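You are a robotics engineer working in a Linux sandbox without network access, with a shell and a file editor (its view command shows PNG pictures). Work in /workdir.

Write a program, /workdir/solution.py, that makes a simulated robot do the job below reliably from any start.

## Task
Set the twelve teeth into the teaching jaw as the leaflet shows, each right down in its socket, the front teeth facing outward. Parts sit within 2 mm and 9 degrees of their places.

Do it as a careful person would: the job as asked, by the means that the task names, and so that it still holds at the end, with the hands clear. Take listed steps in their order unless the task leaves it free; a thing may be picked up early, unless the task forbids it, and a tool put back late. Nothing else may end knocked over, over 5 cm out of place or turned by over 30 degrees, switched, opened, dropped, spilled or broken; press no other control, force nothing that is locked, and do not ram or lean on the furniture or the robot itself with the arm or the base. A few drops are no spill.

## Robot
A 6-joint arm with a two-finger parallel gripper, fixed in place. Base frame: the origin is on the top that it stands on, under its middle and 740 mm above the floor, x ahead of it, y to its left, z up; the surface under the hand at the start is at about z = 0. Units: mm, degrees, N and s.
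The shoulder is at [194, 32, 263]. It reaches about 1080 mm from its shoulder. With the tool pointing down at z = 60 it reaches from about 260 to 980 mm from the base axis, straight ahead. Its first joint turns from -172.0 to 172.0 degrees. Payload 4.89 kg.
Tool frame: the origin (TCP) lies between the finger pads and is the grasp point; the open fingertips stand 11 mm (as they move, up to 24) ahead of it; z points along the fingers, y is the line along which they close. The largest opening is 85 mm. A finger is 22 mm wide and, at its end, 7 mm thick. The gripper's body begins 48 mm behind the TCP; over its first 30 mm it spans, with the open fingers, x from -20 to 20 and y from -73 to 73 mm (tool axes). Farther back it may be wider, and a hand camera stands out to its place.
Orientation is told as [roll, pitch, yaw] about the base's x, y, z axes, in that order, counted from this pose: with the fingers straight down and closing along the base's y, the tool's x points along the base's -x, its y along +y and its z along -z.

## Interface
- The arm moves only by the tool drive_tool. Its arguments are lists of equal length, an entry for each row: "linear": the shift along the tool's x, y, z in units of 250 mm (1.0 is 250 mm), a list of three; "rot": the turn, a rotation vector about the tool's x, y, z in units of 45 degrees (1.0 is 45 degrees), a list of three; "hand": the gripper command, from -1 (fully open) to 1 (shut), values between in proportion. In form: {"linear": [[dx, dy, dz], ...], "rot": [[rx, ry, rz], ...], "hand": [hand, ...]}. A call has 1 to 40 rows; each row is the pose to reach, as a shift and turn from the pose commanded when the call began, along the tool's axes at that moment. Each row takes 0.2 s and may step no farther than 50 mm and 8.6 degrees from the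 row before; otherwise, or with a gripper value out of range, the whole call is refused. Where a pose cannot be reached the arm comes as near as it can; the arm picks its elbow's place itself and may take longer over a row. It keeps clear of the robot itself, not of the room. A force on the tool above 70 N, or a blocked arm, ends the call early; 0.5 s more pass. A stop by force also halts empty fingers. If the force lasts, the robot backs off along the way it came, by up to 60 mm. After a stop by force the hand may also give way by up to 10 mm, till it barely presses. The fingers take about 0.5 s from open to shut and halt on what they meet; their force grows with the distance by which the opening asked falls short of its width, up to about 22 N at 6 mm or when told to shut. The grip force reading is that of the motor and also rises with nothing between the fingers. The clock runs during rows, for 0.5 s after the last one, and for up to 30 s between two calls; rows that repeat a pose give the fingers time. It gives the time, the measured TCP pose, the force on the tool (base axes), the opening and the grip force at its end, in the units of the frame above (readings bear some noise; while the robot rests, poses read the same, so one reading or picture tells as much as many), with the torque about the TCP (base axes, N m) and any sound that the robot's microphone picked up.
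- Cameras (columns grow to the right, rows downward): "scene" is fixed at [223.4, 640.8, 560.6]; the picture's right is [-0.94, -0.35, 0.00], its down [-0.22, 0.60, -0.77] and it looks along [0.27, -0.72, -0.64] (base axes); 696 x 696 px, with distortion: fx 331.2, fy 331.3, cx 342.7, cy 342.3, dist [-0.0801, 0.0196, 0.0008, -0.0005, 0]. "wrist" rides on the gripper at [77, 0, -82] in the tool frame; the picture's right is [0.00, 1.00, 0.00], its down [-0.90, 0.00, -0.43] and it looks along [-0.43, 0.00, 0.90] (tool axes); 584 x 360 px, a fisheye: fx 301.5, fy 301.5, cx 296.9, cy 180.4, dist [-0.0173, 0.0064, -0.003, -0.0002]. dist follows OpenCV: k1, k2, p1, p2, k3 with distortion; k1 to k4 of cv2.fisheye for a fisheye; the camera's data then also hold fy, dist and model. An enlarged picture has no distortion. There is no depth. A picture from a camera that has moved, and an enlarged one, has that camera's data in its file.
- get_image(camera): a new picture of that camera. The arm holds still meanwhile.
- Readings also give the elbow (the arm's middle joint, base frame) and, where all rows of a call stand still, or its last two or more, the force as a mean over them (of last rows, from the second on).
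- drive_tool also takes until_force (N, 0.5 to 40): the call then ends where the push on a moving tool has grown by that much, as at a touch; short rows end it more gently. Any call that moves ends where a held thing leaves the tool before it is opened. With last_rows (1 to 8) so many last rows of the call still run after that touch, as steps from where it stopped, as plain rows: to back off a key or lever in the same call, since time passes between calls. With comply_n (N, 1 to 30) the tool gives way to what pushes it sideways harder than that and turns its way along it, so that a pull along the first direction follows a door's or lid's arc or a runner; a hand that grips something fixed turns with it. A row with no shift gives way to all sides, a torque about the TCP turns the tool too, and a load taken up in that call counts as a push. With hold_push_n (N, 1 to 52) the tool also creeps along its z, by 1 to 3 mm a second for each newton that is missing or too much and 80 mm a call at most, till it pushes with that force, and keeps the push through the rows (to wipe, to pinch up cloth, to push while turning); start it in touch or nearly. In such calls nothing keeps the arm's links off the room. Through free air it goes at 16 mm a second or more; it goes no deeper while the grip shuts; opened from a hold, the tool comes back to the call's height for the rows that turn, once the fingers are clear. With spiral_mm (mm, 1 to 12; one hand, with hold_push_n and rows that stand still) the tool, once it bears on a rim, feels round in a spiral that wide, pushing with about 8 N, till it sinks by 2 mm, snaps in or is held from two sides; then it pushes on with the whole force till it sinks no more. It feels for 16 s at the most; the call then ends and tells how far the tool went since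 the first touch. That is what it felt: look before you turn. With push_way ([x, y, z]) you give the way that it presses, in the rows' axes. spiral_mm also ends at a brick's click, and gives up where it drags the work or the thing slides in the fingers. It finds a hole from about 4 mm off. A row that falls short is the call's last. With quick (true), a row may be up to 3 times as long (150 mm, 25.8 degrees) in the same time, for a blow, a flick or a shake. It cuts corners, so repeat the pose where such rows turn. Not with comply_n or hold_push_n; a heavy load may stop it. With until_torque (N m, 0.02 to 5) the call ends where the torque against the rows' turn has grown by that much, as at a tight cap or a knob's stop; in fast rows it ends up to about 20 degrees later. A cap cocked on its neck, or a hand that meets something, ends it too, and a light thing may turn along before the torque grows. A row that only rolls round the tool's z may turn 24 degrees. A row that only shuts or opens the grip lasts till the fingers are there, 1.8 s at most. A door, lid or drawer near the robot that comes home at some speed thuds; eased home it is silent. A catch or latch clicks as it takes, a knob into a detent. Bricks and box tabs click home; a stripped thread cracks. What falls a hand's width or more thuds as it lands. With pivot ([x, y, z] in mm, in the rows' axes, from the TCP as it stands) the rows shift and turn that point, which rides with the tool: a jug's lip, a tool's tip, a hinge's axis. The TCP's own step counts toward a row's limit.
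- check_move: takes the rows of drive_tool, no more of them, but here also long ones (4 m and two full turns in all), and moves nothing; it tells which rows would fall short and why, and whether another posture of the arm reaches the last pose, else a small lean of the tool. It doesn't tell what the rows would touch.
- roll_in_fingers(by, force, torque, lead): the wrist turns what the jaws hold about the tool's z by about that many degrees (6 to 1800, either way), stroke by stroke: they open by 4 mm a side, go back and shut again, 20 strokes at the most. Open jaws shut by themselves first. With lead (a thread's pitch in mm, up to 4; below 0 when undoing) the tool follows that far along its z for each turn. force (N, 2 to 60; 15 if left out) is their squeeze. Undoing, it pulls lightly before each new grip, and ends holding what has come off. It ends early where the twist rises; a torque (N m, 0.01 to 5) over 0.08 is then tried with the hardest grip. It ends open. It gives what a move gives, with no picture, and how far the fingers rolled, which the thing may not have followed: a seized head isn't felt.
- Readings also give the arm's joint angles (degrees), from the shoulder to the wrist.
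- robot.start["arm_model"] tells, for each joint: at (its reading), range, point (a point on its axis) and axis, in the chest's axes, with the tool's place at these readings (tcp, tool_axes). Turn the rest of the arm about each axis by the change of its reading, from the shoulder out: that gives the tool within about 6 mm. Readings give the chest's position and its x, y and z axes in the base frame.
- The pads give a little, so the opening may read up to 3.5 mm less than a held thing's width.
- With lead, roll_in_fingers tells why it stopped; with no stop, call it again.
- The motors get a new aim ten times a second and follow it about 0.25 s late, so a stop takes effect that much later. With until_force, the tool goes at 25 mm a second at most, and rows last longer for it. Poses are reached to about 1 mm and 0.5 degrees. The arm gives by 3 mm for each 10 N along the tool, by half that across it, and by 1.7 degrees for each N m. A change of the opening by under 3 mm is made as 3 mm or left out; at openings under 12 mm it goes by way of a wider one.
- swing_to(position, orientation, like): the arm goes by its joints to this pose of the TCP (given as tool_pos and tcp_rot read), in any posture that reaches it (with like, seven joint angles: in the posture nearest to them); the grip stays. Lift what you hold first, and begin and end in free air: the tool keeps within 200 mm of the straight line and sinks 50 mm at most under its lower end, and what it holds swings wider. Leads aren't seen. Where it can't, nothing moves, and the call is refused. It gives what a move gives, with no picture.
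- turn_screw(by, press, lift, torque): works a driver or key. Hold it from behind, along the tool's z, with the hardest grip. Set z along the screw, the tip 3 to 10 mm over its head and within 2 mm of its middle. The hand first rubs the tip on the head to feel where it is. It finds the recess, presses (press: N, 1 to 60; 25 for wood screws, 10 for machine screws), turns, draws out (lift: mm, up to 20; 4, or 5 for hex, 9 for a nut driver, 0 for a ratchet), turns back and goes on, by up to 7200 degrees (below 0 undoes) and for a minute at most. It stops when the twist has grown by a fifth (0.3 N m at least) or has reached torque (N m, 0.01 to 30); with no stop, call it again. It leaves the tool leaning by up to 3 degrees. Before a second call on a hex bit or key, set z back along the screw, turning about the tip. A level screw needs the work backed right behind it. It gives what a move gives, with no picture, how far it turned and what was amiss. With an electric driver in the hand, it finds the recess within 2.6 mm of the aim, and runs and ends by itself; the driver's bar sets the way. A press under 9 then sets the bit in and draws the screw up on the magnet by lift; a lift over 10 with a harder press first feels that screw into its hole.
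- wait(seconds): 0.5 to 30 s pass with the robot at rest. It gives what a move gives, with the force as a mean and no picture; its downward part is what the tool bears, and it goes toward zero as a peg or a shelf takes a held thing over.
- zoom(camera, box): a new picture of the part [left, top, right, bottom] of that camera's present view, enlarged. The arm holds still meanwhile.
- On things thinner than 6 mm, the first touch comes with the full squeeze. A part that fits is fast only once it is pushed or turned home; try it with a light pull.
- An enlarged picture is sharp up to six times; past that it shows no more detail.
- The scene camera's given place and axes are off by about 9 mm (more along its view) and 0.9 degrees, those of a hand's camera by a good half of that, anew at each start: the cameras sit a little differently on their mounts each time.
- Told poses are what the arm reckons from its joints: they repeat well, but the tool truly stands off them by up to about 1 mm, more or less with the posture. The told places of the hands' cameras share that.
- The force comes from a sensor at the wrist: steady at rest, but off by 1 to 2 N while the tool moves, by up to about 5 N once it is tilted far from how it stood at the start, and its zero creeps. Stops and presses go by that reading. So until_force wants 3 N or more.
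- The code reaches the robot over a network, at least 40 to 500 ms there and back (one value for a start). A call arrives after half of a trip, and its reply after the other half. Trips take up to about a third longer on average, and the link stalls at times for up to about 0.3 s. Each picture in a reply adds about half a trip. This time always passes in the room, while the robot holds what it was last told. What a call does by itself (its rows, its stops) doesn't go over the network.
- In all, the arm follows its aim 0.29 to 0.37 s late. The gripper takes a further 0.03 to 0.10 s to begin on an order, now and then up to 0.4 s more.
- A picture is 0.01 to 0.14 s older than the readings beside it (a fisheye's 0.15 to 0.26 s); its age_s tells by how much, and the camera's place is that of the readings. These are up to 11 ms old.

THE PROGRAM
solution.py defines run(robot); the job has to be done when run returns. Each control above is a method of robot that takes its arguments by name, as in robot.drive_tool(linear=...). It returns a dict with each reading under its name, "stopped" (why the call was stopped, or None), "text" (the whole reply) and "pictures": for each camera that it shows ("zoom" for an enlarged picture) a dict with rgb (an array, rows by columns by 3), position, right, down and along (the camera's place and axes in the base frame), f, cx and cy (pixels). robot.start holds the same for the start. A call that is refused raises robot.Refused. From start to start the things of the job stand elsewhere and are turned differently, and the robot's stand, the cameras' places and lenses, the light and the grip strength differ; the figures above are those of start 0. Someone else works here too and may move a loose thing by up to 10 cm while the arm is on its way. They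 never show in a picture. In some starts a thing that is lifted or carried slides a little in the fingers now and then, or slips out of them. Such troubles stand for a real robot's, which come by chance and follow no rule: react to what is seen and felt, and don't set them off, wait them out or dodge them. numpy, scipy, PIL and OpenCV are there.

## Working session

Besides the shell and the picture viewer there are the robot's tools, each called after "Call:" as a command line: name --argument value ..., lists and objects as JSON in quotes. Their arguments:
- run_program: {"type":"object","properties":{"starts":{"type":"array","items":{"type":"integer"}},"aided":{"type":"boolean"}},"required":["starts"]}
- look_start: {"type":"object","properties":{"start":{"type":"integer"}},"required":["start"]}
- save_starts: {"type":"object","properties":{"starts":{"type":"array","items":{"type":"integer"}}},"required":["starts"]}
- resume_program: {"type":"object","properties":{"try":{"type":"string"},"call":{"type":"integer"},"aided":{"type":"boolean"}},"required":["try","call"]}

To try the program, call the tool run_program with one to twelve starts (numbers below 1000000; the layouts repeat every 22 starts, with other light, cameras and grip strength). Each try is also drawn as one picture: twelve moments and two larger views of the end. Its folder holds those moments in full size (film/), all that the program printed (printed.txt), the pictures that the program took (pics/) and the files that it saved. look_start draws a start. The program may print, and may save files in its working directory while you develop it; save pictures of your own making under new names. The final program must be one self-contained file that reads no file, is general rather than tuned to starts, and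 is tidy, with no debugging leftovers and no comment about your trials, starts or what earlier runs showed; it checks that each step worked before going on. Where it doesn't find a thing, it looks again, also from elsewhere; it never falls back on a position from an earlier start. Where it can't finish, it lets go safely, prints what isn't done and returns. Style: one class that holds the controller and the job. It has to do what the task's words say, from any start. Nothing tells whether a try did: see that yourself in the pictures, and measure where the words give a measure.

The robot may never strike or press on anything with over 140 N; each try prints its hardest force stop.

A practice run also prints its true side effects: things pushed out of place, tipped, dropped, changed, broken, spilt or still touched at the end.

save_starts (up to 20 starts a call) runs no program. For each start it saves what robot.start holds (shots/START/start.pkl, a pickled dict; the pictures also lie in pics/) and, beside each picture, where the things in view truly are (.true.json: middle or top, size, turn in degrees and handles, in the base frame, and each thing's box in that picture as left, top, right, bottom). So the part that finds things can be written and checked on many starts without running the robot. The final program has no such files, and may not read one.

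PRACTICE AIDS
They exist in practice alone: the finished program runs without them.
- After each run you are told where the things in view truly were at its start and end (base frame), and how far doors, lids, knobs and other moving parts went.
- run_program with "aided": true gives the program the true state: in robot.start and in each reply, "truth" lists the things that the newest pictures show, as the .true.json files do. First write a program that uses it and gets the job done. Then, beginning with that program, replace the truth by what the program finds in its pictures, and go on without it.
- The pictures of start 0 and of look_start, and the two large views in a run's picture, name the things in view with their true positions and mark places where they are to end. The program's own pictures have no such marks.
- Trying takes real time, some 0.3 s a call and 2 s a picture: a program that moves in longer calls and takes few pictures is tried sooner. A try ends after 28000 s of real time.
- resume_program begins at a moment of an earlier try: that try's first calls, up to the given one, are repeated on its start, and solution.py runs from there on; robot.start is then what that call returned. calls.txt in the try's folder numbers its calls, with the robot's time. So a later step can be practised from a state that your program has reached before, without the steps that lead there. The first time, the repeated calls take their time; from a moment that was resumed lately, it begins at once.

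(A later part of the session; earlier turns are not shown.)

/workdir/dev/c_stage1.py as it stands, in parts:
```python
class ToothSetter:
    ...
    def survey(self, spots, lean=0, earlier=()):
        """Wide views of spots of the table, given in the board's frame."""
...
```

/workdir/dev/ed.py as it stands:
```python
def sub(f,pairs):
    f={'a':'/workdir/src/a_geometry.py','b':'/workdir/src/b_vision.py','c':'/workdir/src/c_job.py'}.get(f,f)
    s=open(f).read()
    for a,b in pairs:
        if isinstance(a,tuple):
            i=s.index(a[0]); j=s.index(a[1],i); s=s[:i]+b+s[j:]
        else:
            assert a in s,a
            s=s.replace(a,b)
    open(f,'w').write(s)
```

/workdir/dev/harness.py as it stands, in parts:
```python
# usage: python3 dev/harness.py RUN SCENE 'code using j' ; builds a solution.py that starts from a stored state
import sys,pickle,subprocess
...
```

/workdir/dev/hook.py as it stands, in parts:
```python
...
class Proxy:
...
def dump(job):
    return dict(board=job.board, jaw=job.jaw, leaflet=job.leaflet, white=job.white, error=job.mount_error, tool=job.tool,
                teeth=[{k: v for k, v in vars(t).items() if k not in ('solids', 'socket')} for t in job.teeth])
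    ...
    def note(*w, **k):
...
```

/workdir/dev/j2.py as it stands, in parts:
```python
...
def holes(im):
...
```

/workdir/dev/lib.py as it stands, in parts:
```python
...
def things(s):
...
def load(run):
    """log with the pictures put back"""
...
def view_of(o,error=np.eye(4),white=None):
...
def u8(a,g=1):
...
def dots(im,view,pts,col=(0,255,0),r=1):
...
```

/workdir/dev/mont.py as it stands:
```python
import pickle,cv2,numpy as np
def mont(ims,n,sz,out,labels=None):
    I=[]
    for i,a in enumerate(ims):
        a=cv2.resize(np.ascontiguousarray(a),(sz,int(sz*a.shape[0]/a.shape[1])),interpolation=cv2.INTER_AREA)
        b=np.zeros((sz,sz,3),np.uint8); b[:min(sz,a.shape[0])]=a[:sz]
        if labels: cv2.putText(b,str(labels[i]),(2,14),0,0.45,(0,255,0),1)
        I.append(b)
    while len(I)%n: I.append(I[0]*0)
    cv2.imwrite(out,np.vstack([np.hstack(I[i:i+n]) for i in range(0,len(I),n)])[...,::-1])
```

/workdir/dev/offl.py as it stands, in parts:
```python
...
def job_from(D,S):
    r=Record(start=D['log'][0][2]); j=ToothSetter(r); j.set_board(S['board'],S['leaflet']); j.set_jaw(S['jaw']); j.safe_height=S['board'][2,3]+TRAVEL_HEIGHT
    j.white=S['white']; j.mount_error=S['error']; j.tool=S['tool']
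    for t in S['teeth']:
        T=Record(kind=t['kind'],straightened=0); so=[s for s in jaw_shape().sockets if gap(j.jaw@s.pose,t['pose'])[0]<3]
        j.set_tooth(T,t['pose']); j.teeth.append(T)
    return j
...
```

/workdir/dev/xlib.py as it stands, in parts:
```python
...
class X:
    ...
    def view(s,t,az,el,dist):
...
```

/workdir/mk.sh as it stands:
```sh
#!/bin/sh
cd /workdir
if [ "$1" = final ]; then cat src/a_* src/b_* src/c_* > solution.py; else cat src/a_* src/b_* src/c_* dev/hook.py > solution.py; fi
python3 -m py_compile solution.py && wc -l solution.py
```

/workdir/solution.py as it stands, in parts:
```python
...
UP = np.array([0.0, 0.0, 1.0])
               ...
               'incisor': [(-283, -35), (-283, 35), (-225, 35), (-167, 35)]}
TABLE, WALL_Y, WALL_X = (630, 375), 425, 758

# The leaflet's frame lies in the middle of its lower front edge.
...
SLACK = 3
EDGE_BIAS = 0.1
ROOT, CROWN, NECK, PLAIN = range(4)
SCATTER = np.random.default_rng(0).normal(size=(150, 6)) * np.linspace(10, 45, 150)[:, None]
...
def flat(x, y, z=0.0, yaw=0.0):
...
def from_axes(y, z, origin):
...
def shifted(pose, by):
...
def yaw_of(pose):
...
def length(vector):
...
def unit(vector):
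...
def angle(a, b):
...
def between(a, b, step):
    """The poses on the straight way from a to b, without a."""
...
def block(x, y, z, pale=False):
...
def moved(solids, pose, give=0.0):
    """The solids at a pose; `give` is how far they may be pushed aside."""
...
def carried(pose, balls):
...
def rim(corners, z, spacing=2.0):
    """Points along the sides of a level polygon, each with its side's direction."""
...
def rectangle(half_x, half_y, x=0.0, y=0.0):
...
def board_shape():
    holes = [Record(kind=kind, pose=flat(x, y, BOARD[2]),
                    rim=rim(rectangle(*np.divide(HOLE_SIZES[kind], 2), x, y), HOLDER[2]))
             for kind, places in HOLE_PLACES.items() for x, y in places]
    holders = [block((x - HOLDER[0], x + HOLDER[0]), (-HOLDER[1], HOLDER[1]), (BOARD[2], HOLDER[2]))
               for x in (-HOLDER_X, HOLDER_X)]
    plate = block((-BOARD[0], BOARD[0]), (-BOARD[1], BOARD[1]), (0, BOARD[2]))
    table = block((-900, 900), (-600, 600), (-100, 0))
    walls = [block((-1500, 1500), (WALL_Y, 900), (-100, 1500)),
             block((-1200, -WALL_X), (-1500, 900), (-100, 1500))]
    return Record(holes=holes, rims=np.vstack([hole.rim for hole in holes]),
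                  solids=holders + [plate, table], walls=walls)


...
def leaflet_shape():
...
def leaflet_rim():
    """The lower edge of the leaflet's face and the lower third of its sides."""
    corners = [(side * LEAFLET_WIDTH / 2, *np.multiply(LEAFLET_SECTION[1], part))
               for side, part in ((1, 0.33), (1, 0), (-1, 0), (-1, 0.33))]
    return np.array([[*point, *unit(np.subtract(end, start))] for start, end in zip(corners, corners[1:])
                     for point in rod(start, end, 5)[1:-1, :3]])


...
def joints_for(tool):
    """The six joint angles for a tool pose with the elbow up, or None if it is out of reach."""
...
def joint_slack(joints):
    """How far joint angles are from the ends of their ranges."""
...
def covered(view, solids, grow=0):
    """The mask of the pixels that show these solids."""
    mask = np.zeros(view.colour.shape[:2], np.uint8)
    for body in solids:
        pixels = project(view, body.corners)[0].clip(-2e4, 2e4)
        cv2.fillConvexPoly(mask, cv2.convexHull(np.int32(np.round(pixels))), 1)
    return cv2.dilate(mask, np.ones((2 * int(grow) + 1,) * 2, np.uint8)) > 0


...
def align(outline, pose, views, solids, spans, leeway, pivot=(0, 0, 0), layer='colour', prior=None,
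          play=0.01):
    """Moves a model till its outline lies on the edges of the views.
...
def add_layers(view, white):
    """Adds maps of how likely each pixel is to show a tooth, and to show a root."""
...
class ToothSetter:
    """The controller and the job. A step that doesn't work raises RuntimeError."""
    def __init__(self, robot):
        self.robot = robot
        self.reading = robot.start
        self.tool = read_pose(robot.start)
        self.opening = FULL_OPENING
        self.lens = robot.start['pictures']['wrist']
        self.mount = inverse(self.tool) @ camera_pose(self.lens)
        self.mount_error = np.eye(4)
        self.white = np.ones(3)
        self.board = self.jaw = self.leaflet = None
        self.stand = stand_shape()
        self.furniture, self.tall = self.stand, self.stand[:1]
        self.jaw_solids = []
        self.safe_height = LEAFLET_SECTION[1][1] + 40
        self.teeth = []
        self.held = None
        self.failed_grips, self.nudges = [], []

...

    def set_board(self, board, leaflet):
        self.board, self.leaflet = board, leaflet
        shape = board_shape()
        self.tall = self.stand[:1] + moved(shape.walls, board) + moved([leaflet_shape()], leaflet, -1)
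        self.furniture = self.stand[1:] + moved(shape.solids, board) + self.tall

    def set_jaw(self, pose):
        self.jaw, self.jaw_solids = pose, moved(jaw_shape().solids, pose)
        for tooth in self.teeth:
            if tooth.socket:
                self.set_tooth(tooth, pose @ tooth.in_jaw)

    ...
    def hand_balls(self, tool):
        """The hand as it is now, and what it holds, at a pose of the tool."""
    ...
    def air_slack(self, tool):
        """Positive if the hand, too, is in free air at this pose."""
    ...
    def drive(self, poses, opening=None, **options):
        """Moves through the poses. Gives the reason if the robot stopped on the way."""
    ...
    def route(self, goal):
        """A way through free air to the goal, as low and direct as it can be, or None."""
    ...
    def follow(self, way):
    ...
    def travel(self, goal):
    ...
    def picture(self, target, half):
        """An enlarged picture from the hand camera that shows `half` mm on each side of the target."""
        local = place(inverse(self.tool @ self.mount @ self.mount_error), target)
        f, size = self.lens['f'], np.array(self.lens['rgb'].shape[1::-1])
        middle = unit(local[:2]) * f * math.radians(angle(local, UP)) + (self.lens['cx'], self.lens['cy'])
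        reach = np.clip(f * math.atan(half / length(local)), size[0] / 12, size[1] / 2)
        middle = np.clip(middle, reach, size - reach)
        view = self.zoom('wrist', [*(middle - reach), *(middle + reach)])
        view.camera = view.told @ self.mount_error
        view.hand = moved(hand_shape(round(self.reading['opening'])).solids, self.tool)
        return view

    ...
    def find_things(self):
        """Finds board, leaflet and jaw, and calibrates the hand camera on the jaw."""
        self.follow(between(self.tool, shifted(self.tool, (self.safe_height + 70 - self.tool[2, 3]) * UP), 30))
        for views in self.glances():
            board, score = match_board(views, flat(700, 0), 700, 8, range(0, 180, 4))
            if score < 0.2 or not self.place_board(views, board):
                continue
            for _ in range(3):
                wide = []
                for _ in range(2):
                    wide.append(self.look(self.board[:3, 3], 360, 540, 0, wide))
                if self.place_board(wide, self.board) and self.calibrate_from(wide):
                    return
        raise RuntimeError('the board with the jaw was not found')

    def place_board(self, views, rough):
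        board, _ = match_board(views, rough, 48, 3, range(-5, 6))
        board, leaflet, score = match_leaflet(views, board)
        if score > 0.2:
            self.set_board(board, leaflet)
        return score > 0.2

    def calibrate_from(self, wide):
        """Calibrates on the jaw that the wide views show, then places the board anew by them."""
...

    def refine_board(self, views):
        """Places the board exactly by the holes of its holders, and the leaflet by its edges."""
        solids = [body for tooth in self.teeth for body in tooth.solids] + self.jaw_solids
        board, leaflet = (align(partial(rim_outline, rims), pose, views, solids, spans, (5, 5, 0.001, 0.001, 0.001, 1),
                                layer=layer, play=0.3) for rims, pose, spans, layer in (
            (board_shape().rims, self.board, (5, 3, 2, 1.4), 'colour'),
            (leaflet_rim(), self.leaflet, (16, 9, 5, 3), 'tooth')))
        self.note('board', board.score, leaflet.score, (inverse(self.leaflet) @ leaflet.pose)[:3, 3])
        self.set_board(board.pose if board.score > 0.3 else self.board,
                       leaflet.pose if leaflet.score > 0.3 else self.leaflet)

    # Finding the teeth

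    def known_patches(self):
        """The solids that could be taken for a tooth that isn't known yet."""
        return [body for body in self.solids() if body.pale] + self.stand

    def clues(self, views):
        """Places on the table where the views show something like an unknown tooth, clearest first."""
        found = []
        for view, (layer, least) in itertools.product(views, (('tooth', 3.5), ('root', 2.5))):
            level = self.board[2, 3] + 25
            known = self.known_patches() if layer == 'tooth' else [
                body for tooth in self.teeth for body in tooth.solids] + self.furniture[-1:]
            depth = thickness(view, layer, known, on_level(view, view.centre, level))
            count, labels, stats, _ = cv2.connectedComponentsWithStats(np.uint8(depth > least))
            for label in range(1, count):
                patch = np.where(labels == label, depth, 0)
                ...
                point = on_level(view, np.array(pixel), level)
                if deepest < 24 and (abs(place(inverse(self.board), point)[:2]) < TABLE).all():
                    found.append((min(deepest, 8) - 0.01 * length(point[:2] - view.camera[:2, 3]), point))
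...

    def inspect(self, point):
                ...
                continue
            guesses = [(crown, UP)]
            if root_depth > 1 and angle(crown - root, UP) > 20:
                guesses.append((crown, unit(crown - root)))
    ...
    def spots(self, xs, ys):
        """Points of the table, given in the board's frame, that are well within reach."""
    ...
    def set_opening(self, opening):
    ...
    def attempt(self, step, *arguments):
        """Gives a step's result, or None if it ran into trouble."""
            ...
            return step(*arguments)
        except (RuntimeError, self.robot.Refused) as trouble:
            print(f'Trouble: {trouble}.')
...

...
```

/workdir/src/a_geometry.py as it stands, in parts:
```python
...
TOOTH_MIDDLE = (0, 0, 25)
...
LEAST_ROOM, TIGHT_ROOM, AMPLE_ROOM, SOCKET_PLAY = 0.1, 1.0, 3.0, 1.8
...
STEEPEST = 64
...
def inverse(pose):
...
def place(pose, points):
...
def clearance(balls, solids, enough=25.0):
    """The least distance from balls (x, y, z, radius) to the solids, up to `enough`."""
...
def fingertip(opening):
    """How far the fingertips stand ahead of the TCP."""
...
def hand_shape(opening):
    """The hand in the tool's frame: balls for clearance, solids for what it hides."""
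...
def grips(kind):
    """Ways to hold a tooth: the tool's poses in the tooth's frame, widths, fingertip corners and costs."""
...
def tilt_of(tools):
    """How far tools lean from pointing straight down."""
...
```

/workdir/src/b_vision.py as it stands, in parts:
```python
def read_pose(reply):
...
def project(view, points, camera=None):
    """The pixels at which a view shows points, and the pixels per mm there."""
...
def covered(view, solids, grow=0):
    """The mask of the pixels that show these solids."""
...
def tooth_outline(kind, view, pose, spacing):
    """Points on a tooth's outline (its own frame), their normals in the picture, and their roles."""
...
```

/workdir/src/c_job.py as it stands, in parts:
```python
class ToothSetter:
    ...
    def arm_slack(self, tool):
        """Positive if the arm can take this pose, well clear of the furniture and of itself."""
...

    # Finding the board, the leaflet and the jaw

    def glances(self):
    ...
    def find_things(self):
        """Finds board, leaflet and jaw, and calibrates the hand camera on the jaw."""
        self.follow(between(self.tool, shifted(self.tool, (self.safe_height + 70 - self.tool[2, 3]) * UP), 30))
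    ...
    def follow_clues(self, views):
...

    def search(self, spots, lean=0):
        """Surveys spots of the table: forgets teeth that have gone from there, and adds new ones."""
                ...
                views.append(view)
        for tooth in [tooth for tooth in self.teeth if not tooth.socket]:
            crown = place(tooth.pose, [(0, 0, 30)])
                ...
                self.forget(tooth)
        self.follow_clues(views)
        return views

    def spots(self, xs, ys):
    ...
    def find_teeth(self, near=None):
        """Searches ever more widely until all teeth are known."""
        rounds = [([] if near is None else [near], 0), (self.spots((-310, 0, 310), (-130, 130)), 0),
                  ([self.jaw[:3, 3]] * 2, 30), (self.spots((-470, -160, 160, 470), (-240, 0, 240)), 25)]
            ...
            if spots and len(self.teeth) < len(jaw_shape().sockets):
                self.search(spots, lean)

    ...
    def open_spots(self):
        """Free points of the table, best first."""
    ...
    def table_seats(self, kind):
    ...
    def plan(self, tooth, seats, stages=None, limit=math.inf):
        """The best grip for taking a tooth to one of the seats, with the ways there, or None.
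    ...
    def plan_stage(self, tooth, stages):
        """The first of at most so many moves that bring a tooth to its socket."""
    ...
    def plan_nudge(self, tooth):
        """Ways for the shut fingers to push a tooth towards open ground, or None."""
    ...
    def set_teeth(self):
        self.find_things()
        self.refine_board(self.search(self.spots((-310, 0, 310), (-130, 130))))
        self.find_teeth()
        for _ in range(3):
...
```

View /workdir/m1.png

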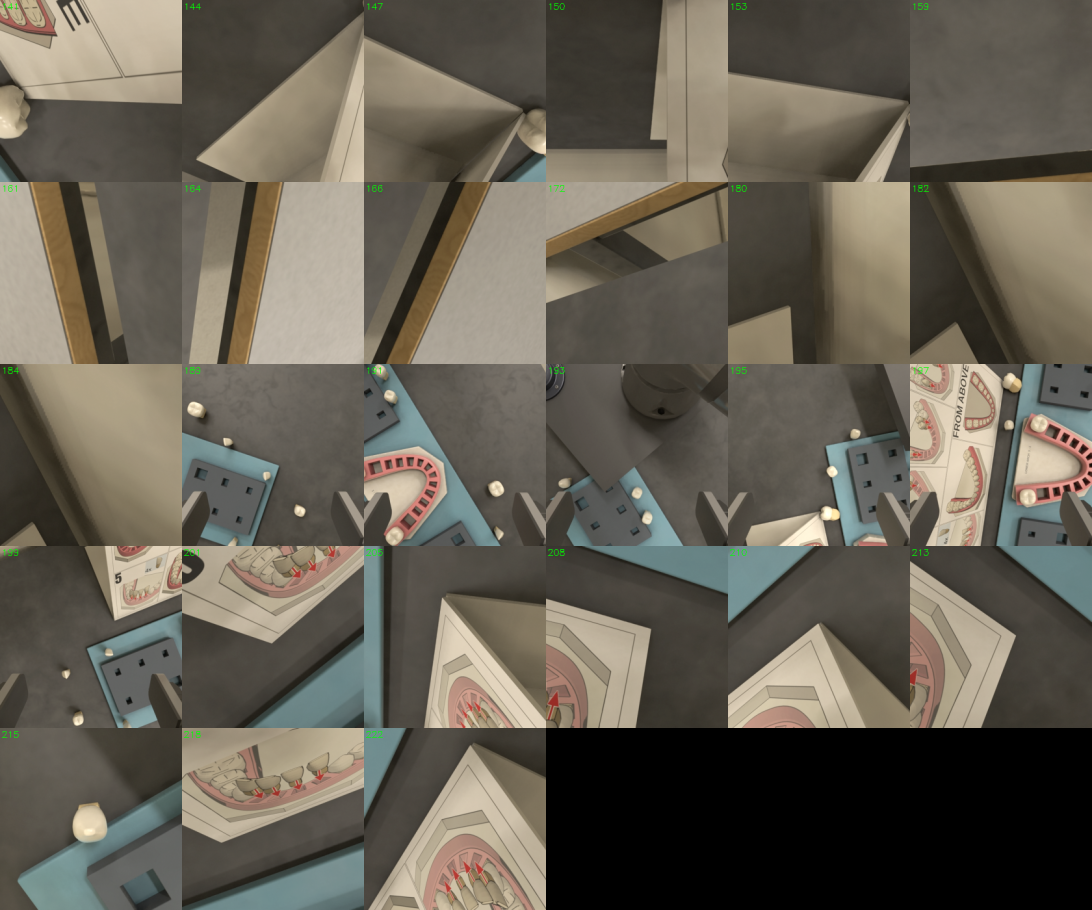

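```bash
cd /workdir && python3 - <<'E'
exec(open('/workdir/dev/offl.py').read().split("if __name__")[0])
D=load('025_start45'); S=D['scenes'][0]; j=job_from(D,S)
v=view_of(D['log'][215][2],S['error'],S['white']); p=project(v,np.array([(81,-292,35.)]))[0][0].astype(int)
print([covered(v,[b])[p[1],p[0]] for b in j.stand], v.camera[:3,3])
for r in ('011_start3','012_start3','013_start3','014_start3','016_start3'):
    D=pickle.load(open('runs/%s/log.pkl'%r,'rb')); B=pickle.load(open('runs/017_start3/log.pkl','rb'))['state']['board']
    for i,(n,k,o) in enumerate(D['log']):
        if o.get('stopped'):
            q=inverse(B)@read_pose(o); print(r,i,k.get('until_force'),o['stopped'][:50],place(q,(0,0,fingertip(o['opening']))),q[:3,2])
E
```

```text
[np.True_, np.False_, np.False_] [  41.46 -256.93  216.53]
012_start3 153 3 stopped in row 11: the force on the tool changed b [59.68 -9.89 61.68] [ 0.03 -0.01 -1.  ]
012_start3 175 3 stopped in row 16: the force on the tool changed b [-507.58  136.83   18.14] [-0.75  0.09 -0.66]Traceback (most recent call last):
  File "<stdin>", line 6, in <module>
FileNotFoundError: [Errno 2] No such file or directory: 'runs/013_start3/log.pkl'
```

```bash
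cd /workdir && python3 - <<'E'
exec(open('dev/ed.py').read())
sub('b',[('''        pixels = project(view, body.corners)[0].clip(-2e4, 2e4)
        cv2.fillConvexPoly(mask, cv2.convexHull(np.int32(np.round(pixels))), 1)
''','''        ahead = (body.corners - view.camera[:3, 3]) @ view.camera[:3, 2] - NEAREST
        shown = ahead > 0
        if shown.any():
            part = (ahead[shown, None] / (ahead[shown, None] - ahead[~shown]))[..., None]
            cuts = body.corners[shown, None] * (1 - part) + body.corners[~shown] * part
            pixels = project(view, np.vstack([body.corners[shown], *cuts]))[0]
            cv2.fillConvexPoly(mask, cv2.convexHull(np.int32(np.round(pixels))), 1)
''')])
sub('a',[('TABLE, WALL_Y, WALL_X = (630, 375), 425, 758\n','''
# The table's frame is much like the board's. Walls stand beyond its edges at +y and -x.
TABLE, WALL_Y, WALL_X = (650, 400), 415, 750
'''),
('EDGE_BIAS = 0.1\n','EDGE_BIAS, NEAREST = 0.1, 40\n'),
('''    walls = [block((-1500, 1500), (WALL_Y, 900), (-100, 1500)),
             block((-1200, -WALL_X), (-1500, 900), (-100, 1500))]
    return Record(holes=holes, rims=np.vstack([hole.rim for hole in holes]),
                  solids=holders + [plate, table], walls=walls)
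''','''    return Record(holes=holes, rims=np.vstack([hole.rim for hole in holes]), solids=holders + [plate, table])


def wall_shape():
    return [block((-1500, 1500), (WALL_Y, 900), (-100, 1500)), block((-1200, -WALL_X), (-1500, 900), (-100, 1500))]
'''),
('the lower third of its sides','the lower half of its sides'),('((1, 0.33), (1, 0), (-1, 0), (-1, 0.33))','((1, 0.5), (1, 0), (-1, 0), (-1, 0.5))')])
sub('c',[(('    def set_board(self','    def set_jaw'),'''    def set_room(self, board, leaflet, table):
        self.board, self.leaflet, self.table = board, leaflet, table
        self.card = moved([leaflet_shape()], leaflet, -1)
        self.tall = self.stand[:1] + moved(wall_shape(), table) + self.card
        self.furniture = self.stand + moved(board_shape().solids, board) + moved(wall_shape(), table, -45) + self.card

'''),
('self.board = self.jaw = self.leaflet = None','self.board = self.jaw = self.leaflet = self.table = None'),
('self.furniture, self.tall = self.stand, self.stand[:1]','self.furniture, self.tall, self.card = self.stand, self.stand[:1], []'),
('self.set_board(board, leaflet)','self.set_room(board, leaflet, board)'),
('''            view.camera = view.told @ self.mount_error
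        level =''','''            view.camera = view.told @ self.mount_error
            add_layers(view, self.white)
        level ='''),
('''                if self.place_board(wide, self.board) and self.calibrate_from(wide):
''','''                if self.place_board(wide, self.board) and self.calibrate_from(wide):
                    self.refine_leaflet(wide)
                    self.refine_table(wide)
'''),
(('    def refine_board(self','    # Finding the teeth'),'''    def fit_rim(self, rims, pose, views, solids, spans, layer):
        """The pose on the table top at which these edges fit the views, or the given one if they don't."""
        fit = align(partial(rim_outline, rims), pose, views, solids, spans, (spans[0], spans[0], 0.001, 0.001, 0.001, 2),
                    layer=layer, play=0.3)
        self.note('rim', fit.score, fit.count, (inverse(pose) @ fit.pose)[:3, 3], yaw_of(inverse(pose) @ fit.pose))
        return fit.pose if fit.score > 0.25 else pose

    def refine_leaflet(self, views):
        leaflet = self.fit_rim(leaflet_rim(), self.leaflet, views, self.jaw_solids, (30, 18, 10, 6, 4), 'tooth')
        self.set_room(self.board, leaflet, self.table)

    def refine_table(self, views):
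        """Places the table by its edges, and so the walls behind them."""
        corners = [self.attempt(self.look, spot, 360, 540, 0) for spot in self.spots((-450, 450), (-180, 180))]
        table = self.fit_rim(rim(rectangle(*TABLE), 0, 12), self.table, views + [view for view in corners if view],
                             self.stand + self.card, (80, 50, 30, 18, 12), 'tooth')
        self.set_room(self.board, self.leaflet, table)

    def refine_board(self, views):
        board = self.fit_rim(board_shape().rims, self.board, views, self.stand + self.jaw_solids, (5, 3, 2, 1.4), 'colour')
        self.set_room(board, self.leaflet, self.table)

'''),
('+ self.furniture[-1:]','+ self.card'),
('(abs(place(inverse(self.board), point)[:2]) < TABLE).all()','(abs(place(inverse(self.table), point)[:2]) + 45 < TABLE).all()'),
('if root_depth > 1 and angle(crown - root, UP) > 20:','if root_depth > 1 and length(crown - root) > 3 and angle(crown - root, UP) > 20:'),
('except (RuntimeError, self.robot.Refused)','except (RuntimeError, ValueError, self.robot.Refused)')])
sub('dev/hook.py',[('leaflet=job.leaflet,','leaflet=job.leaflet, table=job.table,')])
for f in ('dev/offl.py','dev/harness.py'): sub(f,[("j.set_board(S['board'],S['leaflet'])","j.set_room(S['board'],S['leaflet'],S.get('table',S['board']))")])
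E
./mk.sh && cat >> solution.py <<'E'
def _set(j):
    j.find_things()
    for p,d in (((-350,300,400),(0,1,0)),((350,300,400),(0,1,0)),((-620,200,350),(-1,0,0)),((-620,-200,350),(-1,0,0))):
        d=np.array(d,float); done=False
        for down in (0.5,0.8):
          for roll in range(0,360,45):
            z=unit(d-down*UP); q=j.table@from_axes(unit(np.cross(z,UP)),z,p)@flat(0,0,0,roll); w=j.table[:3,:3]@d
            e=shifted(q,150*w)
            if not done and q[2,0]>0.3 and j.air_slack(q)>5 and joint_slack(joints_for(e))>5 and j.route(q):
                j.travel(q); j.set_opening(0); j.drive(between(j.tool,e,2.5),until_force=3)
                b=carried(inverse(j.table),j.hand_balls(j.tool)); print(('touch',p,round((b[:,:3]@d+b[:,3]).max()),bool(j.reading['stopped']))); j.follow(between(j.tool,q,20)); done=True
ToothSetter.set_teeth=_set
E
```

```text
1799 solution.py
```

Call:
run_program --starts '[45,47,10,9]' --aided true

```text
start 45: the program ran to its end; ended at 124 s after 44 calls; force stops 0; side effects: none; picture: runs/026_start45/film.png
truly, at the start (base frame, mm): teaching jaw middle [427.0, -299.0, 43.0], turned 171.0 degrees; model incisor middle [804.0, -435.0, 24.0], turned -107.0 degrees; model incisor middle [697.0, -430.0, 36.0], turned 146.0 degrees; model incisor middle [744.0, -266.0, 36.0], turned -74.0 degrees; model incisor middle [644.0, -209.0, 24.0], turned -70.0 degrees; model canine middle [81.0, -292.0, 27.0], turned -122.0 degrees; model canine middle [338.0, -414.0, 27.0], turned 3.0 degrees; model premolar middle [200.0, -180.0, 34.0], turned 23.0 degrees; model premolar middle [831.0, -332.0, 22.0], turned -100.0 degrees; model premolar middle [142.0, -370.0, 34.0], turned 104.0 degrees; model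 premolar middle [255.0, -199.0, 34.0], turned -151.0 degrees; model molar middle [561.0, -150.0, 22.0], turned -11.0 degrees; model molar middle [238.0, -407.0, 17.0], turned -36.0 degrees; leaflet middle [421.0, -559.0, 133.0], turned 169.0 degrees; tooth board middle [426.0, -302.0, 14.0], turned 171.0 degrees
truly, at the end (base frame, mm): teaching jaw middle [427.0, -299.0, 43.0], turned 171.0 degrees; model incisor middle [804.0, -435.0, 24.0], turned -107.0 degrees; model incisor middle [697.0, -430.0, 36.0], turned 146.0 degrees; model incisor middle [744.0, -266.0, 36.0], turned -74.0 degrees; model incisor middle [644.0, -209.0, 24.0], turned -70.0 degrees; model canine middle [81.0, -292.0, 27.0], turned -122.0 degrees; model canine middle [338.0, -414.0, 27.0], turned 3.0 degrees; model premolar middle [200.0, -180.0, 34.0], turned 23.0 degrees; model premolar middle [831.0, -332.0, 22.0], turned -100.0 degrees; model premolar middle [142.0, -370.0, 34.0], turned 104.0 degrees; model premolar middle [255.0, -199.0, 34.0], turned -151.0 degrees; model molar middle [561.0, -150.0, 22.0], turned -11.0 degrees; model molar middle [238.0, -407.0, 17.0], turned -36.0 degrees
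('touch', (350, 300, 400), 418, True)
Not done, not right in their sockets: molar, molar, premolar, premolar, premolar, premolar, canine, canine, in
cpu 4 seated 0

start 47: the program ran to its end; ended at 139 s after 50 calls; force stops 0; side effects: none; picture: runs/026_start47/film.png
truly, at the start (base frame, mm): teaching jaw middle [204.0, -466.0, 43.0], turned -72.0 degrees; model incisor middle [168.0, -269.0, 36.0], turned -84.0 degrees; model incisor middle [401.0, -366.0, 24.0], turned 34.0 degrees; model incisor middle [352.0, -233.0, 36.0], turned 172.0 degrees; model incisor middle [337.0, -279.0, 36.0], turned 0.0 degrees; model canine middle [407.0, -705.0, 9.0], turned -72.0 degrees; model canine middle [322.0, -834.0, 27.0], turned -44.0 degrees; model premolar middle [371.0, -419.0, 34.0], turned -177.0 degrees; model premolar middle [172.0, -231.0, 34.0], turned -80.0 degrees; model premolar middle [404.0, -539.0, 22.0], turned -133.0 degrees; model premolar middle [138.0, -665.0, 8.0], turned -106.0 degrees; model molar middle [169.0, -88.0, 13.0], turned 34.0 degrees; model molar middle [395.0, -767.0, 22.0], turned 0.0 degrees; tooth board middle [263.0, -459.0, 14.0], turned -89.0 degrees
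truly, at the end (base frame, mm): teaching jaw middle [204.0, -466.0, 43.0], turned -72.0 degrees; model incisor middle [168.0, -269.0, 36.0], turned -84.0 degrees; model incisor middle [401.0, -366.0, 24.0], turned 34.0 degrees; model incisor middle [352.0, -233.0, 36.0], turned 172.0 degrees; model incisor middle [337.0, -279.0, 36.0], turned 0.0 degrees; model canine middle [407.0, -705.0, 9.0], turned -72.0 degrees; model canine middle [322.0, -834.0, 27.0], turned -44.0 degrees; model premolar middle [371.0, -419.0, 34.0], turned -177.0 degrees; model premolar middle [172.0, -231.0, 34.0], turned -80.0 degrees; model premolar middle [404.0, -539.0, 22.0], turned -133.0 degrees; model premolar middle [138.0, -665.0, 8.0], turned -106.0 degrees; model molar middle [169.0, -88.0, 13.0], turned 34.0 degrees; model molar middle [395.0, -767.0, 22.0], turned 0.0 degrees
('touch', (-350, 300, 400), 416, True)
('touch', (-620, 200, 350), 780, True)
Not done, not right in their sockets: molar, molar, premolar, premolar, premolar, premolar, canine, canine, in
cpu 4 seated 0

start 10: the program ran to its end; ended at 154 s after 52 calls; force stops 0; side effects: none; picture: runs/026_start10/film.png
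truly, at the start (base frame, mm): teaching jaw middle [556.0, -110.0, 43.0], turned 8.0 degrees; model incisor middle [366.0, -261.0, 24.0], turned 167.0 degrees; model incisor middle [607.0, 62.0, 24.0], turned 143.0 degrees; model incisor middle [317.0, -233.0, 36.0], turned 162.0 degrees; model incisor middle [316.0, -20.0, 24.0], turned 173.0 degrees; model canine middle [652.0, 42.0, 9.0], turned 6.0 degrees; model canine middle [783.0, -109.0, 39.0], turned 8.0 degrees; model premolar middle [824.0, -206.0, 8.0], turned 75.0 degrees; model premolar middle [249.0, -233.0, 34.0], turned -30.0 degrees; model premolar middle [661.0, 80.0, 23.0], turned 110.0 degrees; model premolar middle [823.0, 30.0, 34.0], turned 122.0 degrees; model molar middle [366.0, 22.0, 13.0], turned 37.0 degrees; model molar middle [911.0, 70.0, 22.0], turned 122.0 degrees; tooth board middle [555.0, -107.0, 14.0], turned 8.0 degrees
truly, at the end (base frame, mm): teaching jaw middle [556.0, -110.0, 43.0], turned 8.0 degrees; model incisor middle [366.0, -261.0, 24.0], turned 167.0 degrees; model incisor middle [607.0, 62.0, 24.0], turned 143.0 degrees; model incisor middle [317.0, -233.0, 36.0], turned 162.0 degrees; model incisor middle [316.0, -20.0, 24.0], turned 173.0 degrees; model canine middle [652.0, 42.0, 9.0], turned 6.0 degrees; model canine middle [783.0, -109.0, 39.0], turned 8.0 degrees; model premolar middle [824.0, -206.0, 8.0], turned 75.0 degrees; model premolar middle [249.0, -233.0, 34.0], turned -30.0 degrees; model premolar middle [661.0, 80.0, 23.0], turned 110.0 degrees; model premolar middle [823.0, 30.0, 34.0], turned 122.0 degrees; model molar middle [366.0, 22.0, 13.0], turned 37.0 degrees; model molar middle [911.0, 70.0, 22.0], turned 122.0 degrees
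('touch', (350, 300, 400), 419, True)
('touch', (-620, -200, 350), 738, False)
Not done, not right in their sockets: molar, molar, premolar, premolar, premolar, premolar, canine, canine, in
cpu 4 seated 0

start 9: the program ran to its end; ended at 139 s after 51 calls; force stops 0; side effects: none; picture: runs/026_start9/film.png
truly, at the start (base frame, mm): teaching jaw middle [501.0, -205.0, 43.0], turned -43.0 degrees; model incisor middle [459.0, -38.0, 36.0], turned -112.0 degrees; model incisor middle [552.0, -24.0, 24.0], turned 145.0 degrees; model incisor middle [331.0, 126.0, 24.0], turned -130.0 degrees; model incisor middle [352.0, -228.0, 24.0], turned 53.0 degrees; model canine middle [539.0, -377.0, 39.0], turned -139.0 degrees; model canine middle [873.0, -298.0, 11.0], turned -134.0 degrees; model premolar middle [672.0, -249.0, 35.0], turned -102.0 degrees; model premolar middle [375.0, 21.0, 35.0], turned 97.0 degrees; model premolar middle [667.0, -468.0, 35.0], turned 154.0 degrees; model premolar middle [808.0, -423.0, 23.0], turned -72.0 degrees; model molar middle [270.0, -96.0, 34.0], turned -116.0 degrees; model molar middle [734.0, -370.0, 34.0], turned -43.0 degrees; tooth board middle [503.0, -203.0, 14.0], turned -43.0 degrees; leaflet middle [646.0, 78.0, 133.0], turned -48.0 degrees
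truly, at the end (base frame, mm): teaching jaw middle [501.0, -205.0, 43.0], turned -43.0 degrees; model incisor middle [459.0, -38.0, 36.0], turned -112.0 degrees; model incisor middle [552.0, -24.0, 24.0], turned 145.0 degrees; model incisor middle [331.0, 126.0, 24.0], turned -130.0 degrees; model incisor middle [352.0, -228.0, 24.0], turned 53.0 degrees; model canine middle [539.0, -377.0, 39.0], turned -139.0 degrees; model canine middle [873.0, -298.0, 11.0], turned -134.0 degrees; model premolar middle [672.0, -249.0, 35.0], turned -102.0 degrees; model premolar middle [375.0, 21.0, 35.0], turned 97.0 degrees; model premolar middle [667.0, -468.0, 35.0], turned 154.0 degrees; model premolar middle [808.0, -423.0, 23.0], turned -72.0 degrees; model molar middle [270.0, -96.0, 34.0], turned -116.0 degrees; model molar middle [734.0, -370.0, 34.0], turned -43.0 degrees
('touch', (-350, 300, 400), 420, True)
('touch', (-620, 200, 350), 782, True)
Not done, not right in their sockets: molar, molar, premolar, premolar, premolar, premolar, canine, canine, in
cpu 4 seated 0
```

```bash
cd /workdir && cat > dev/room.py <<'E'
exec(open('/workdir/dev/lib.py').read())
ims=[]
for d in sorted(sum((glob.glob('runs/'+a+'*') for a in sys.argv[1:]),[])):
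    D=load(d[5:]); S=D['state']
    L=[t for n,k,o in D['log'] for t in o.get('truth') or [] if t['name']=='leaflet']
    N=[n for n in D['notes'] if n['w'][0]=='rim']
    print(d,L and place(inverse(S['leaflet']),L[0]['centre'])[:2],[n['text'] for n in N])
    Z=[i for i,(n,k,o) in enumerate(D['log']) if n=='zoom' and i<=N[1]['call'] and o['pictures']['zoom']['f']<500][1:]
    row=[]
    for i in Z[-6:]:
        v=view_of(D['log'][i][2],S['error'],S['white']); im=u8(v.colour,.7); im[...,2]=np.maximum(im[...,2],200*v.tooth)
        dots(im,v,place(S['leaflet'],leaflet_rim()[:,:3]),(255,0,0),1.5); dots(im,v,place(S['table'],rim(rectangle(*TABLE),0,12)[:,:3]),(0,255,0),2); row.append(im)
    ims+=(row+[0*im]*6)[:6]
mont(ims,6,270,'m1.png',range(len(ims)))
E
python3 dev/room.py 026
```

```text
runs/026_start10 [ 2.63 92.87] ['rim 0.91 242.00 (-4.17 -1.71 0.00) -0.46', 'rim 0.82 330.00 (25.50 44.90 -0.00) 2.43']
runs/026_start45 [-1.68 95.73] ['rim 0.77 305.00 (2.96 -1.68 -0.00) -0.69', 'rim 0.70 310.00 (-40.36 -18.64 -0.00) -0.50']
runs/026_start47 [ 1.51 94.68] ['rim 0.82 339.00 (-4.49 -0.74 -0.00) -0.66', 'rim 0.78 339.00 (19.26 23.69 -0.00) 0.79']
runs/026_start9 [-0.07 95.69] ['rim 0.85 285.00 (0.73 -1.27 0.00) 0.27', 'rim 0.84 373.00 (-6.84 44.75 -0.00) -4.08']
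```

View /workdir/m1.png

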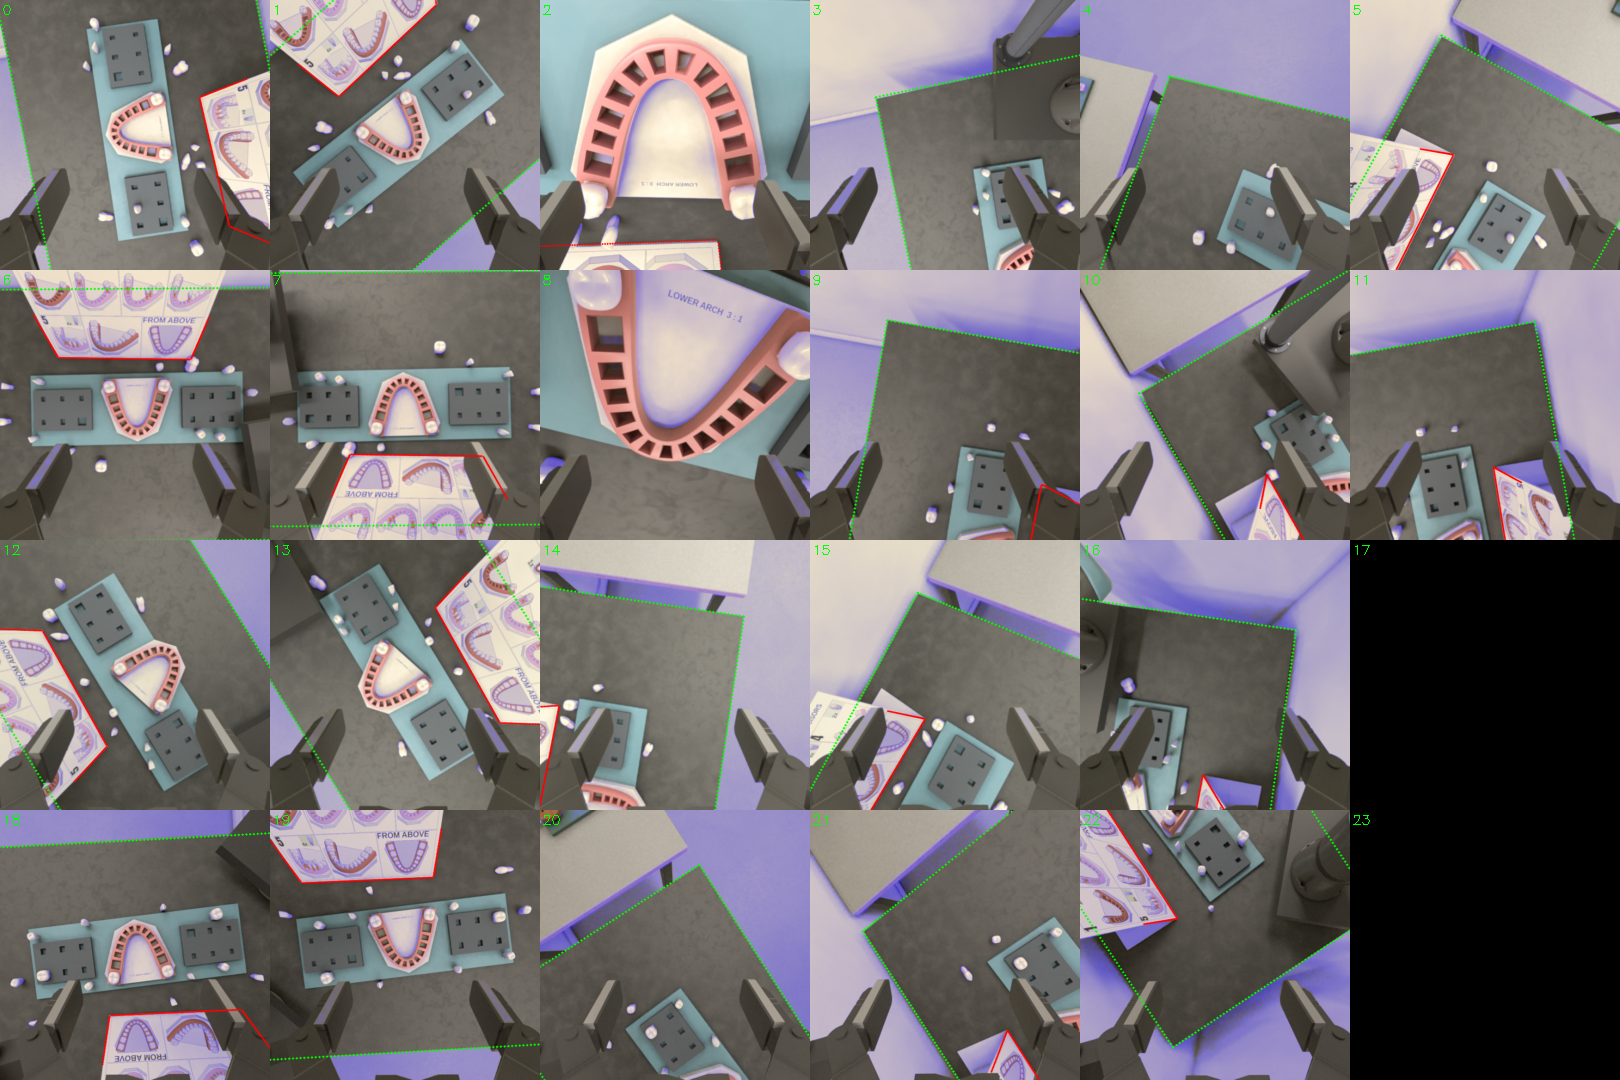

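```bash
cd /workdir && python3 - <<'E'
exec(open('dev/ed.py').read())
sub('a',[('(650, 400), 415, 750','(650, 400), 413, 775')])
sub('c',[(('    def search(self, spots','        for tooth in [tooth for tooth in self.teeth if not tooth.socket]:'),'''    def search(self, views):
        """Forgets teeth that have gone from the views, and adds new ones."""
'''),
('''        self.follow_clues(views)
        return views
''','''        self.follow_clues(views)
'''),
('self.search(spots, lean)','self.search(self.survey(spots, lean))'),
('    # Finding the board, the leaflet and the jaw\n','''    def survey(self, spots, lean=0, half=195, distance=400):
        """Views of those spots that the hand camera can be brought over."""
        views = []
        for spot in spots:
            view = self.attempt(self.look, spot, half, distance, lean, views[-1:] if lean else ())
            if view:
                views.append(view)
        return views

    # Finding the board, the leaflet and the jaw
'''),
('''                    self.refine_leaflet(wide)
                    self.refine_table(wide)
                    return
''','''                    return self.refine_room(wide)
'''),
('"""Finds board, leaflet and jaw, and calibrates the hand camera on the jaw."""','"""Finds board, leaflet and jaw, and calibrates the hand camera. Gives views of the work area."""'),
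(('    def refine_leaflet(self','    # Finding the teeth'),'''    def refine_room(self, wide):
        """Places leaflet, table and walls by their edges, and the board by its holes. Gives the closer views."""
        solids = self.stand + self.jaw_solids
        leaflet = self.fit_rim(leaflet_rim(), self.leaflet, wide, solids, (30, 18, 10, 6, 4), 'tooth')
        self.set_room(self.board, leaflet, self.table)
        corners = self.survey(self.spots((-450, 450), (-180, 160)), half=360, distance=540)
        table = self.fit_rim(rim(rectangle(*TABLE), 0, 12), self.table, wide + corners, self.stand + self.card,
                             (90, 60, 35, 20, 12), 'tooth')
        self.set_room(self.board, leaflet, table)
        views = self.survey(self.spots(*WORK_AREA))
        self.set_room(self.fit_rim(board_shape().rims, self.board, views, solids, (5, 3, 2, 1.4), 'colour'),
                      self.fit_rim(leaflet_rim(), leaflet, views, solids, (6, 4, 3), 'tooth'), table)
        return views

'''),
('''        self.find_things()
        self.refine_board(self.search(self.spots((-310, 0, 310), (-130, 130))))
''','''        self.search(self.find_things())
'''),
('self.spots((-310, 0, 310), (-130, 130))','self.spots(*WORK_AREA)')])
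sub('a',[("\n# The table's frame is much","WORK_AREA = ((-310, 0, 310), (-130, 130))\n\n# The table's frame is much")])
E
python3 - <<'E'
exec(open('/workdir/dev/lib.py').read())
for d in sorted(glob.glob('runs/01[78]_*')+glob.glob('runs/02[45]_*')):
    D=pickle.load(open(d+'/log.pkl','rb')); st=things(int(d.split('start')[1])%22); seen=[(t['name'],np.array(t['centre'])) for t in st]
    G=[n['call'] for n in D['notes'] if n['w'][0] in('grip','nudge')]+[9999]; out=[]
    for i,(n,k,o) in enumerate(D['log'][:G[0]]):
        for t in o.get('truth') or []:
            dd=[length(c-t['centre']) for nm,c in seen if nm==t['name']]
            if not dd or min(dd)>4:
                seen.append((t['name'],np.array(t['centre'])))
                if dd: out.append((i,t['name'],t['centre']))
    print(d,out,[n['text'][6:60] for n in D['notes'] if 'not where' in n['text']])
E
```

```text
runs/017_start3 [] []
runs/018_start12 [] []
runs/018_start17 [] []
runs/018_start6 [] []
runs/024_start24 [] []
runs/024_start27 [] []
runs/024_start28 [] []
runs/025_start44 [] []
runs/025_start45 [(187, 'leaflet', [423.0, -550.0, 133.0])] []
runs/025_start47 [] []
runs/025_start51 [] []
runs/025_start52 [] []
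runs/025_start58 [] []
```

```bash
cd /workdir && python3 - <<'E'
exec(open('/workdir/dev/h6.py').read().split("\nif __name__")[0])
D=load('025_start45'); j=job_from(D,D['scenes'][0]); S=load('026_start45')['state']; j.set_room(j.board,S['leaflet'],S['table'])
near=lambda x,y: min(j.teeth,key=lambda t:length(place(t.pose,TOOTH_MIDDLE)[:2]-(x,y)))
t=near(238,-407); print(t.pose)
t0=time.time(); p=j.plan_stage(t,3); print(p and (p.cost,p.seat.depth),time.time()-t0)
p=j.plan(t,j.table_seats('molar')); print(p and (p.cost,p.take.cost), place(inverse(j.board),j.open_spots()[0]))
t0=time.time(); p=j.plan_nudge(t); print(p and (place(p.down[0],(0,0,24)),p.way,tilt_of(p.down[0])),time.time()-t0)
E
sed -n '13,60p' runs/025_start58/notes.txt | grep -v slid | cut -c1-130
```

```text
[[   0.41    0.76   -0.51  248.93]
 [  -0.28   -0.43   -0.86 -388.25]
 [  -0.87    0.49    0.04   16.27]
 [   0.      0.      0.      1.  ]]
None 3.2032854557037354
None [   0. -260.    0.]
None 104.30090427398682
145 board 0.80 0.74 (0.93 -0.94 0.00)
145 plan molar 169.98 0 32.30 45.30 39.36
149 hover molar 0.72 0.20 1.67 105.00
152 grip 32.40 32.30 (0.34 0.16) (0.10 1.50 2.50)
155 held 0.56 0.56 105.00 (-0.05 0.02 0.19) (0.08 0.05 0.05)
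157 sink (-0.40 -0.28 -1.15) None (-1.90 -3.20 -1.10)
162 check 0.76 (0.71 0.80) (0.08 -0.39 0.66) (0.47 -0.77 1.25)
162 plan molar 13.66 socket 30.40 43.40 0.60
166 hover molar 0.88 0.32 0.71 123.00
168 grip 30.00 30.40 (1.05 0.37) (-0.80 -0.10 -0.10)
172 held 0.74 0.74 125.00 (0.13 0.10 0.05) (-0.31 -0.30 0.18)
172 jaw 0.97 114.00 (-0.11 0.33 0.00) -0.01
174 held 0.77 0.77 126.00 (0.09 -0.07 0.03) (-0.16 -0.16 0.09)
175 sink (-0.15 0.28 0.13) None (-0.90 0.80 2.80)
181 jaw 0.86 139.00 (0.13 0.17 0.00) -0.08
181 check 0.83 (0.92 0.72) (-0.02 -0.24 0.21) (-0.19 0.10 0.10)
181 plan molar 72.76 16 32.30 45.30 61.48
181 PRINT Trouble: there is no free way for the arm.
206 found molar 0.66 0.10 3
206 plan molar 75.05 16 32.30 45.30 42.66
209 hover molar 0.76 0.07 1.06 133.00
212 grip 32.10 32.30 (1.05 0.20) (0.70 1.60 -0.30)
215 held 0.38 0.69 127.00 (-0.17 0.38 -1.57) (1.19 -0.30 -0.41)
215 hole 0.84 78.00 (-0.33 -0.02 -0.00)
217 held 0.62 0.62 128.00 (0.07 0.03 0.04) (-0.12 -0.07 0.13)
218 sink (0.22 0.69 0.27) None (-2.20 -0.60 3.00)
224 check 0.79 (0.78 0.80) (-0.17 0.30 0.23) (-0.59 0.22 0.93)
224 plan molar 11.84 socket 30.40 43.40 0.63
227 hover molar 0.92 0.15 0.33 102.00
229 grip 30.00 30.40 (0.42 0.46) (-0.20 -0.30 0.50)
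232 held 0.64 0.64 128.00 (-0.29 0.50 -0.25) (-0.27 0.21 -0.09)
232 jaw 0.92 114.00 (-0.52 -0.67 -0.00) 0.05
234 held 0.75 0.75 124.00 (0.24 0.01 0.14) (-0.14 0.12 0.04)
235 sink (-0.46 0.09 -0.03) None (-0.20 0.50 2.10)
241 jaw 0.92 146.00 (0.10 0.13 -0.00) -0.00
241 check 0.81 (0.88 0.73) (-0.22 -0.17 0.10) (-0.44 -0.45 -0.10)
241 plan premolar 9.89 socket 23.20 36.20 0.34
245 hover premolar 0.82 0.19 0.22 91.00
247 grip 22.40 23.20 (0.51 0.35) (-0.30 0.10 1.00)
250 held 0.79 0.79 75.00 (-0.23 0.03 -0.20) (-0.21 0.06 0.02)
```

```bash
cd /workdir && python3 - <<'E'
exec(open('/workdir/dev/h6.py').read().split("\nif __name__")[0])
D=load('025_start45'); j=job_from(D,D['scenes'][0]); S=load('026_start45')['state']; j.set_room(j.board,S['leaflet'],S['table'])
near=lambda x,y: min(j.teeth,key=lambda t:length(place(t.pose,TOOTH_MIDDLE)[:2]-(x,y)))
t=near(238,-407); B=inverse(j.board); print(place(B@t.pose,[(0,0,0),(0,0,32),(0,0,43)]),place(B@j.leaflet,(210,0,0)))
o=grips(t.kind); T=t.pose@o.poses; sol=j.solids(t)
u=np.flatnonzero((tilt_of(T)<STEEPEST)&(place(t.pose,o.tips)[...,2].min(1)-j.board[2,3]>LEAST_ROOM)); print(len(u))
best={}
for a in u:
    b=carried(T[a],hand_shape(round(o.widths[a]+5)).balls); c=min(clearance(b,sol),j.arm_slack(T[a])+3); key=tuple(abs(o.poses[a][:3,1]).round(2))+(round(o.widths[a]),round(abs(T[a][2,1]),1))
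    if c>best.get(key,(-99,))[0]: best[key]=(c,a,[round(clearance(b,[s]),1) for s in j.furniture],round(j.arm_slack(T[a])))
for k,(c,a,f,s) in best.items(): print(np.array(k),round(c,1),tilt_of(T[a]).round(),np.array(f),s)
ims=[]
for i in (115,117,120):
    v=view_of([x for x in D['log'][:i+1] if x[0]=='zoom'][-1][2],D['state']['error']); im=u8(v.colour,.75); dots(im,v,place(t.pose,tooth_outline(t.kind,v,t.pose,2.)[0]),(0,255,0),1.2); dots(im,v,place(j.leaflet,leaflet_rim()[:,:3]),(255,0,0),1.5); ims.append(im)
mont(ims,3,360,'m1.png',range(3))
E
```

```text
[[161.54 112.27  16.07]
 [173.52 141.92  17.34]
 [177.64 152.11  17.78]] [173.91 151.98  -0.01]
3290
[ 0.   1.   0.  30.   0.5] 0.9 32.0 [25.  25.  25.  25.  25.  11.   1.5 25.  25.   4.1] 10
[ 0.87  0.5   0.   35.    0.5 ] -6.5 31.0 [25.  25.  25.  25.  25.  14.1 -0.  25.  25.  -6.5] 1
[ 0.71  0.71  0.   35.    0.3 ] -0.3 16.0 [25.  25.  25.  25.  25.  10.2  6.5 25.  25.  -0.3] 10
[ 0.5   0.87  0.   34.    0.  ] 1.1 22.0 [25.  25.  25.  25.  25.   5.9  4.3 25.  25.   0.4] 10
[ 0.26  0.97  0.   32.    0.3 ] 0.8 19.0 [25.  25.  25.  25.  25.   5.3  1.3 25.  25.   4.3] 10
[ 0.  0.  1. 43.  0.] 1.8 2.0 [25.  25.  25.  25.  25.   1.8 13.8 25.  25.   0.9] 10
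[ 0.16  0.    0.99 45.    0.1 ] -4.4 6.0 [25.  25.  25.  25.  25.  -0.9  5.2 25.  25.  -4.4] 10
[ 0.16  0.    0.99 45.    0.2 ] -4.0 22.0 [25.  25.  25.  25.  25.  -4.   4.5 25.  25.  -4.9] 10
[ 0.    0.16  0.99 45.    0.1 ] -3.6 30.0 [25.  25.  25.  25.  19.1 -3.6  8.4 25.  25.  -3.7] 10
[ 0.    0.16  0.99 45.    0.  ] 0.7 2.0 [25.  25.  25.  25.  25.   0.7 10.2 25.  25.   1.2] 10
[ 0.   1.   0.  22.   0.5] -5.3 30.0 [25.  25.  25.  25.  22.1 -5.3  2.4 25.  25.  23.2] 10
```

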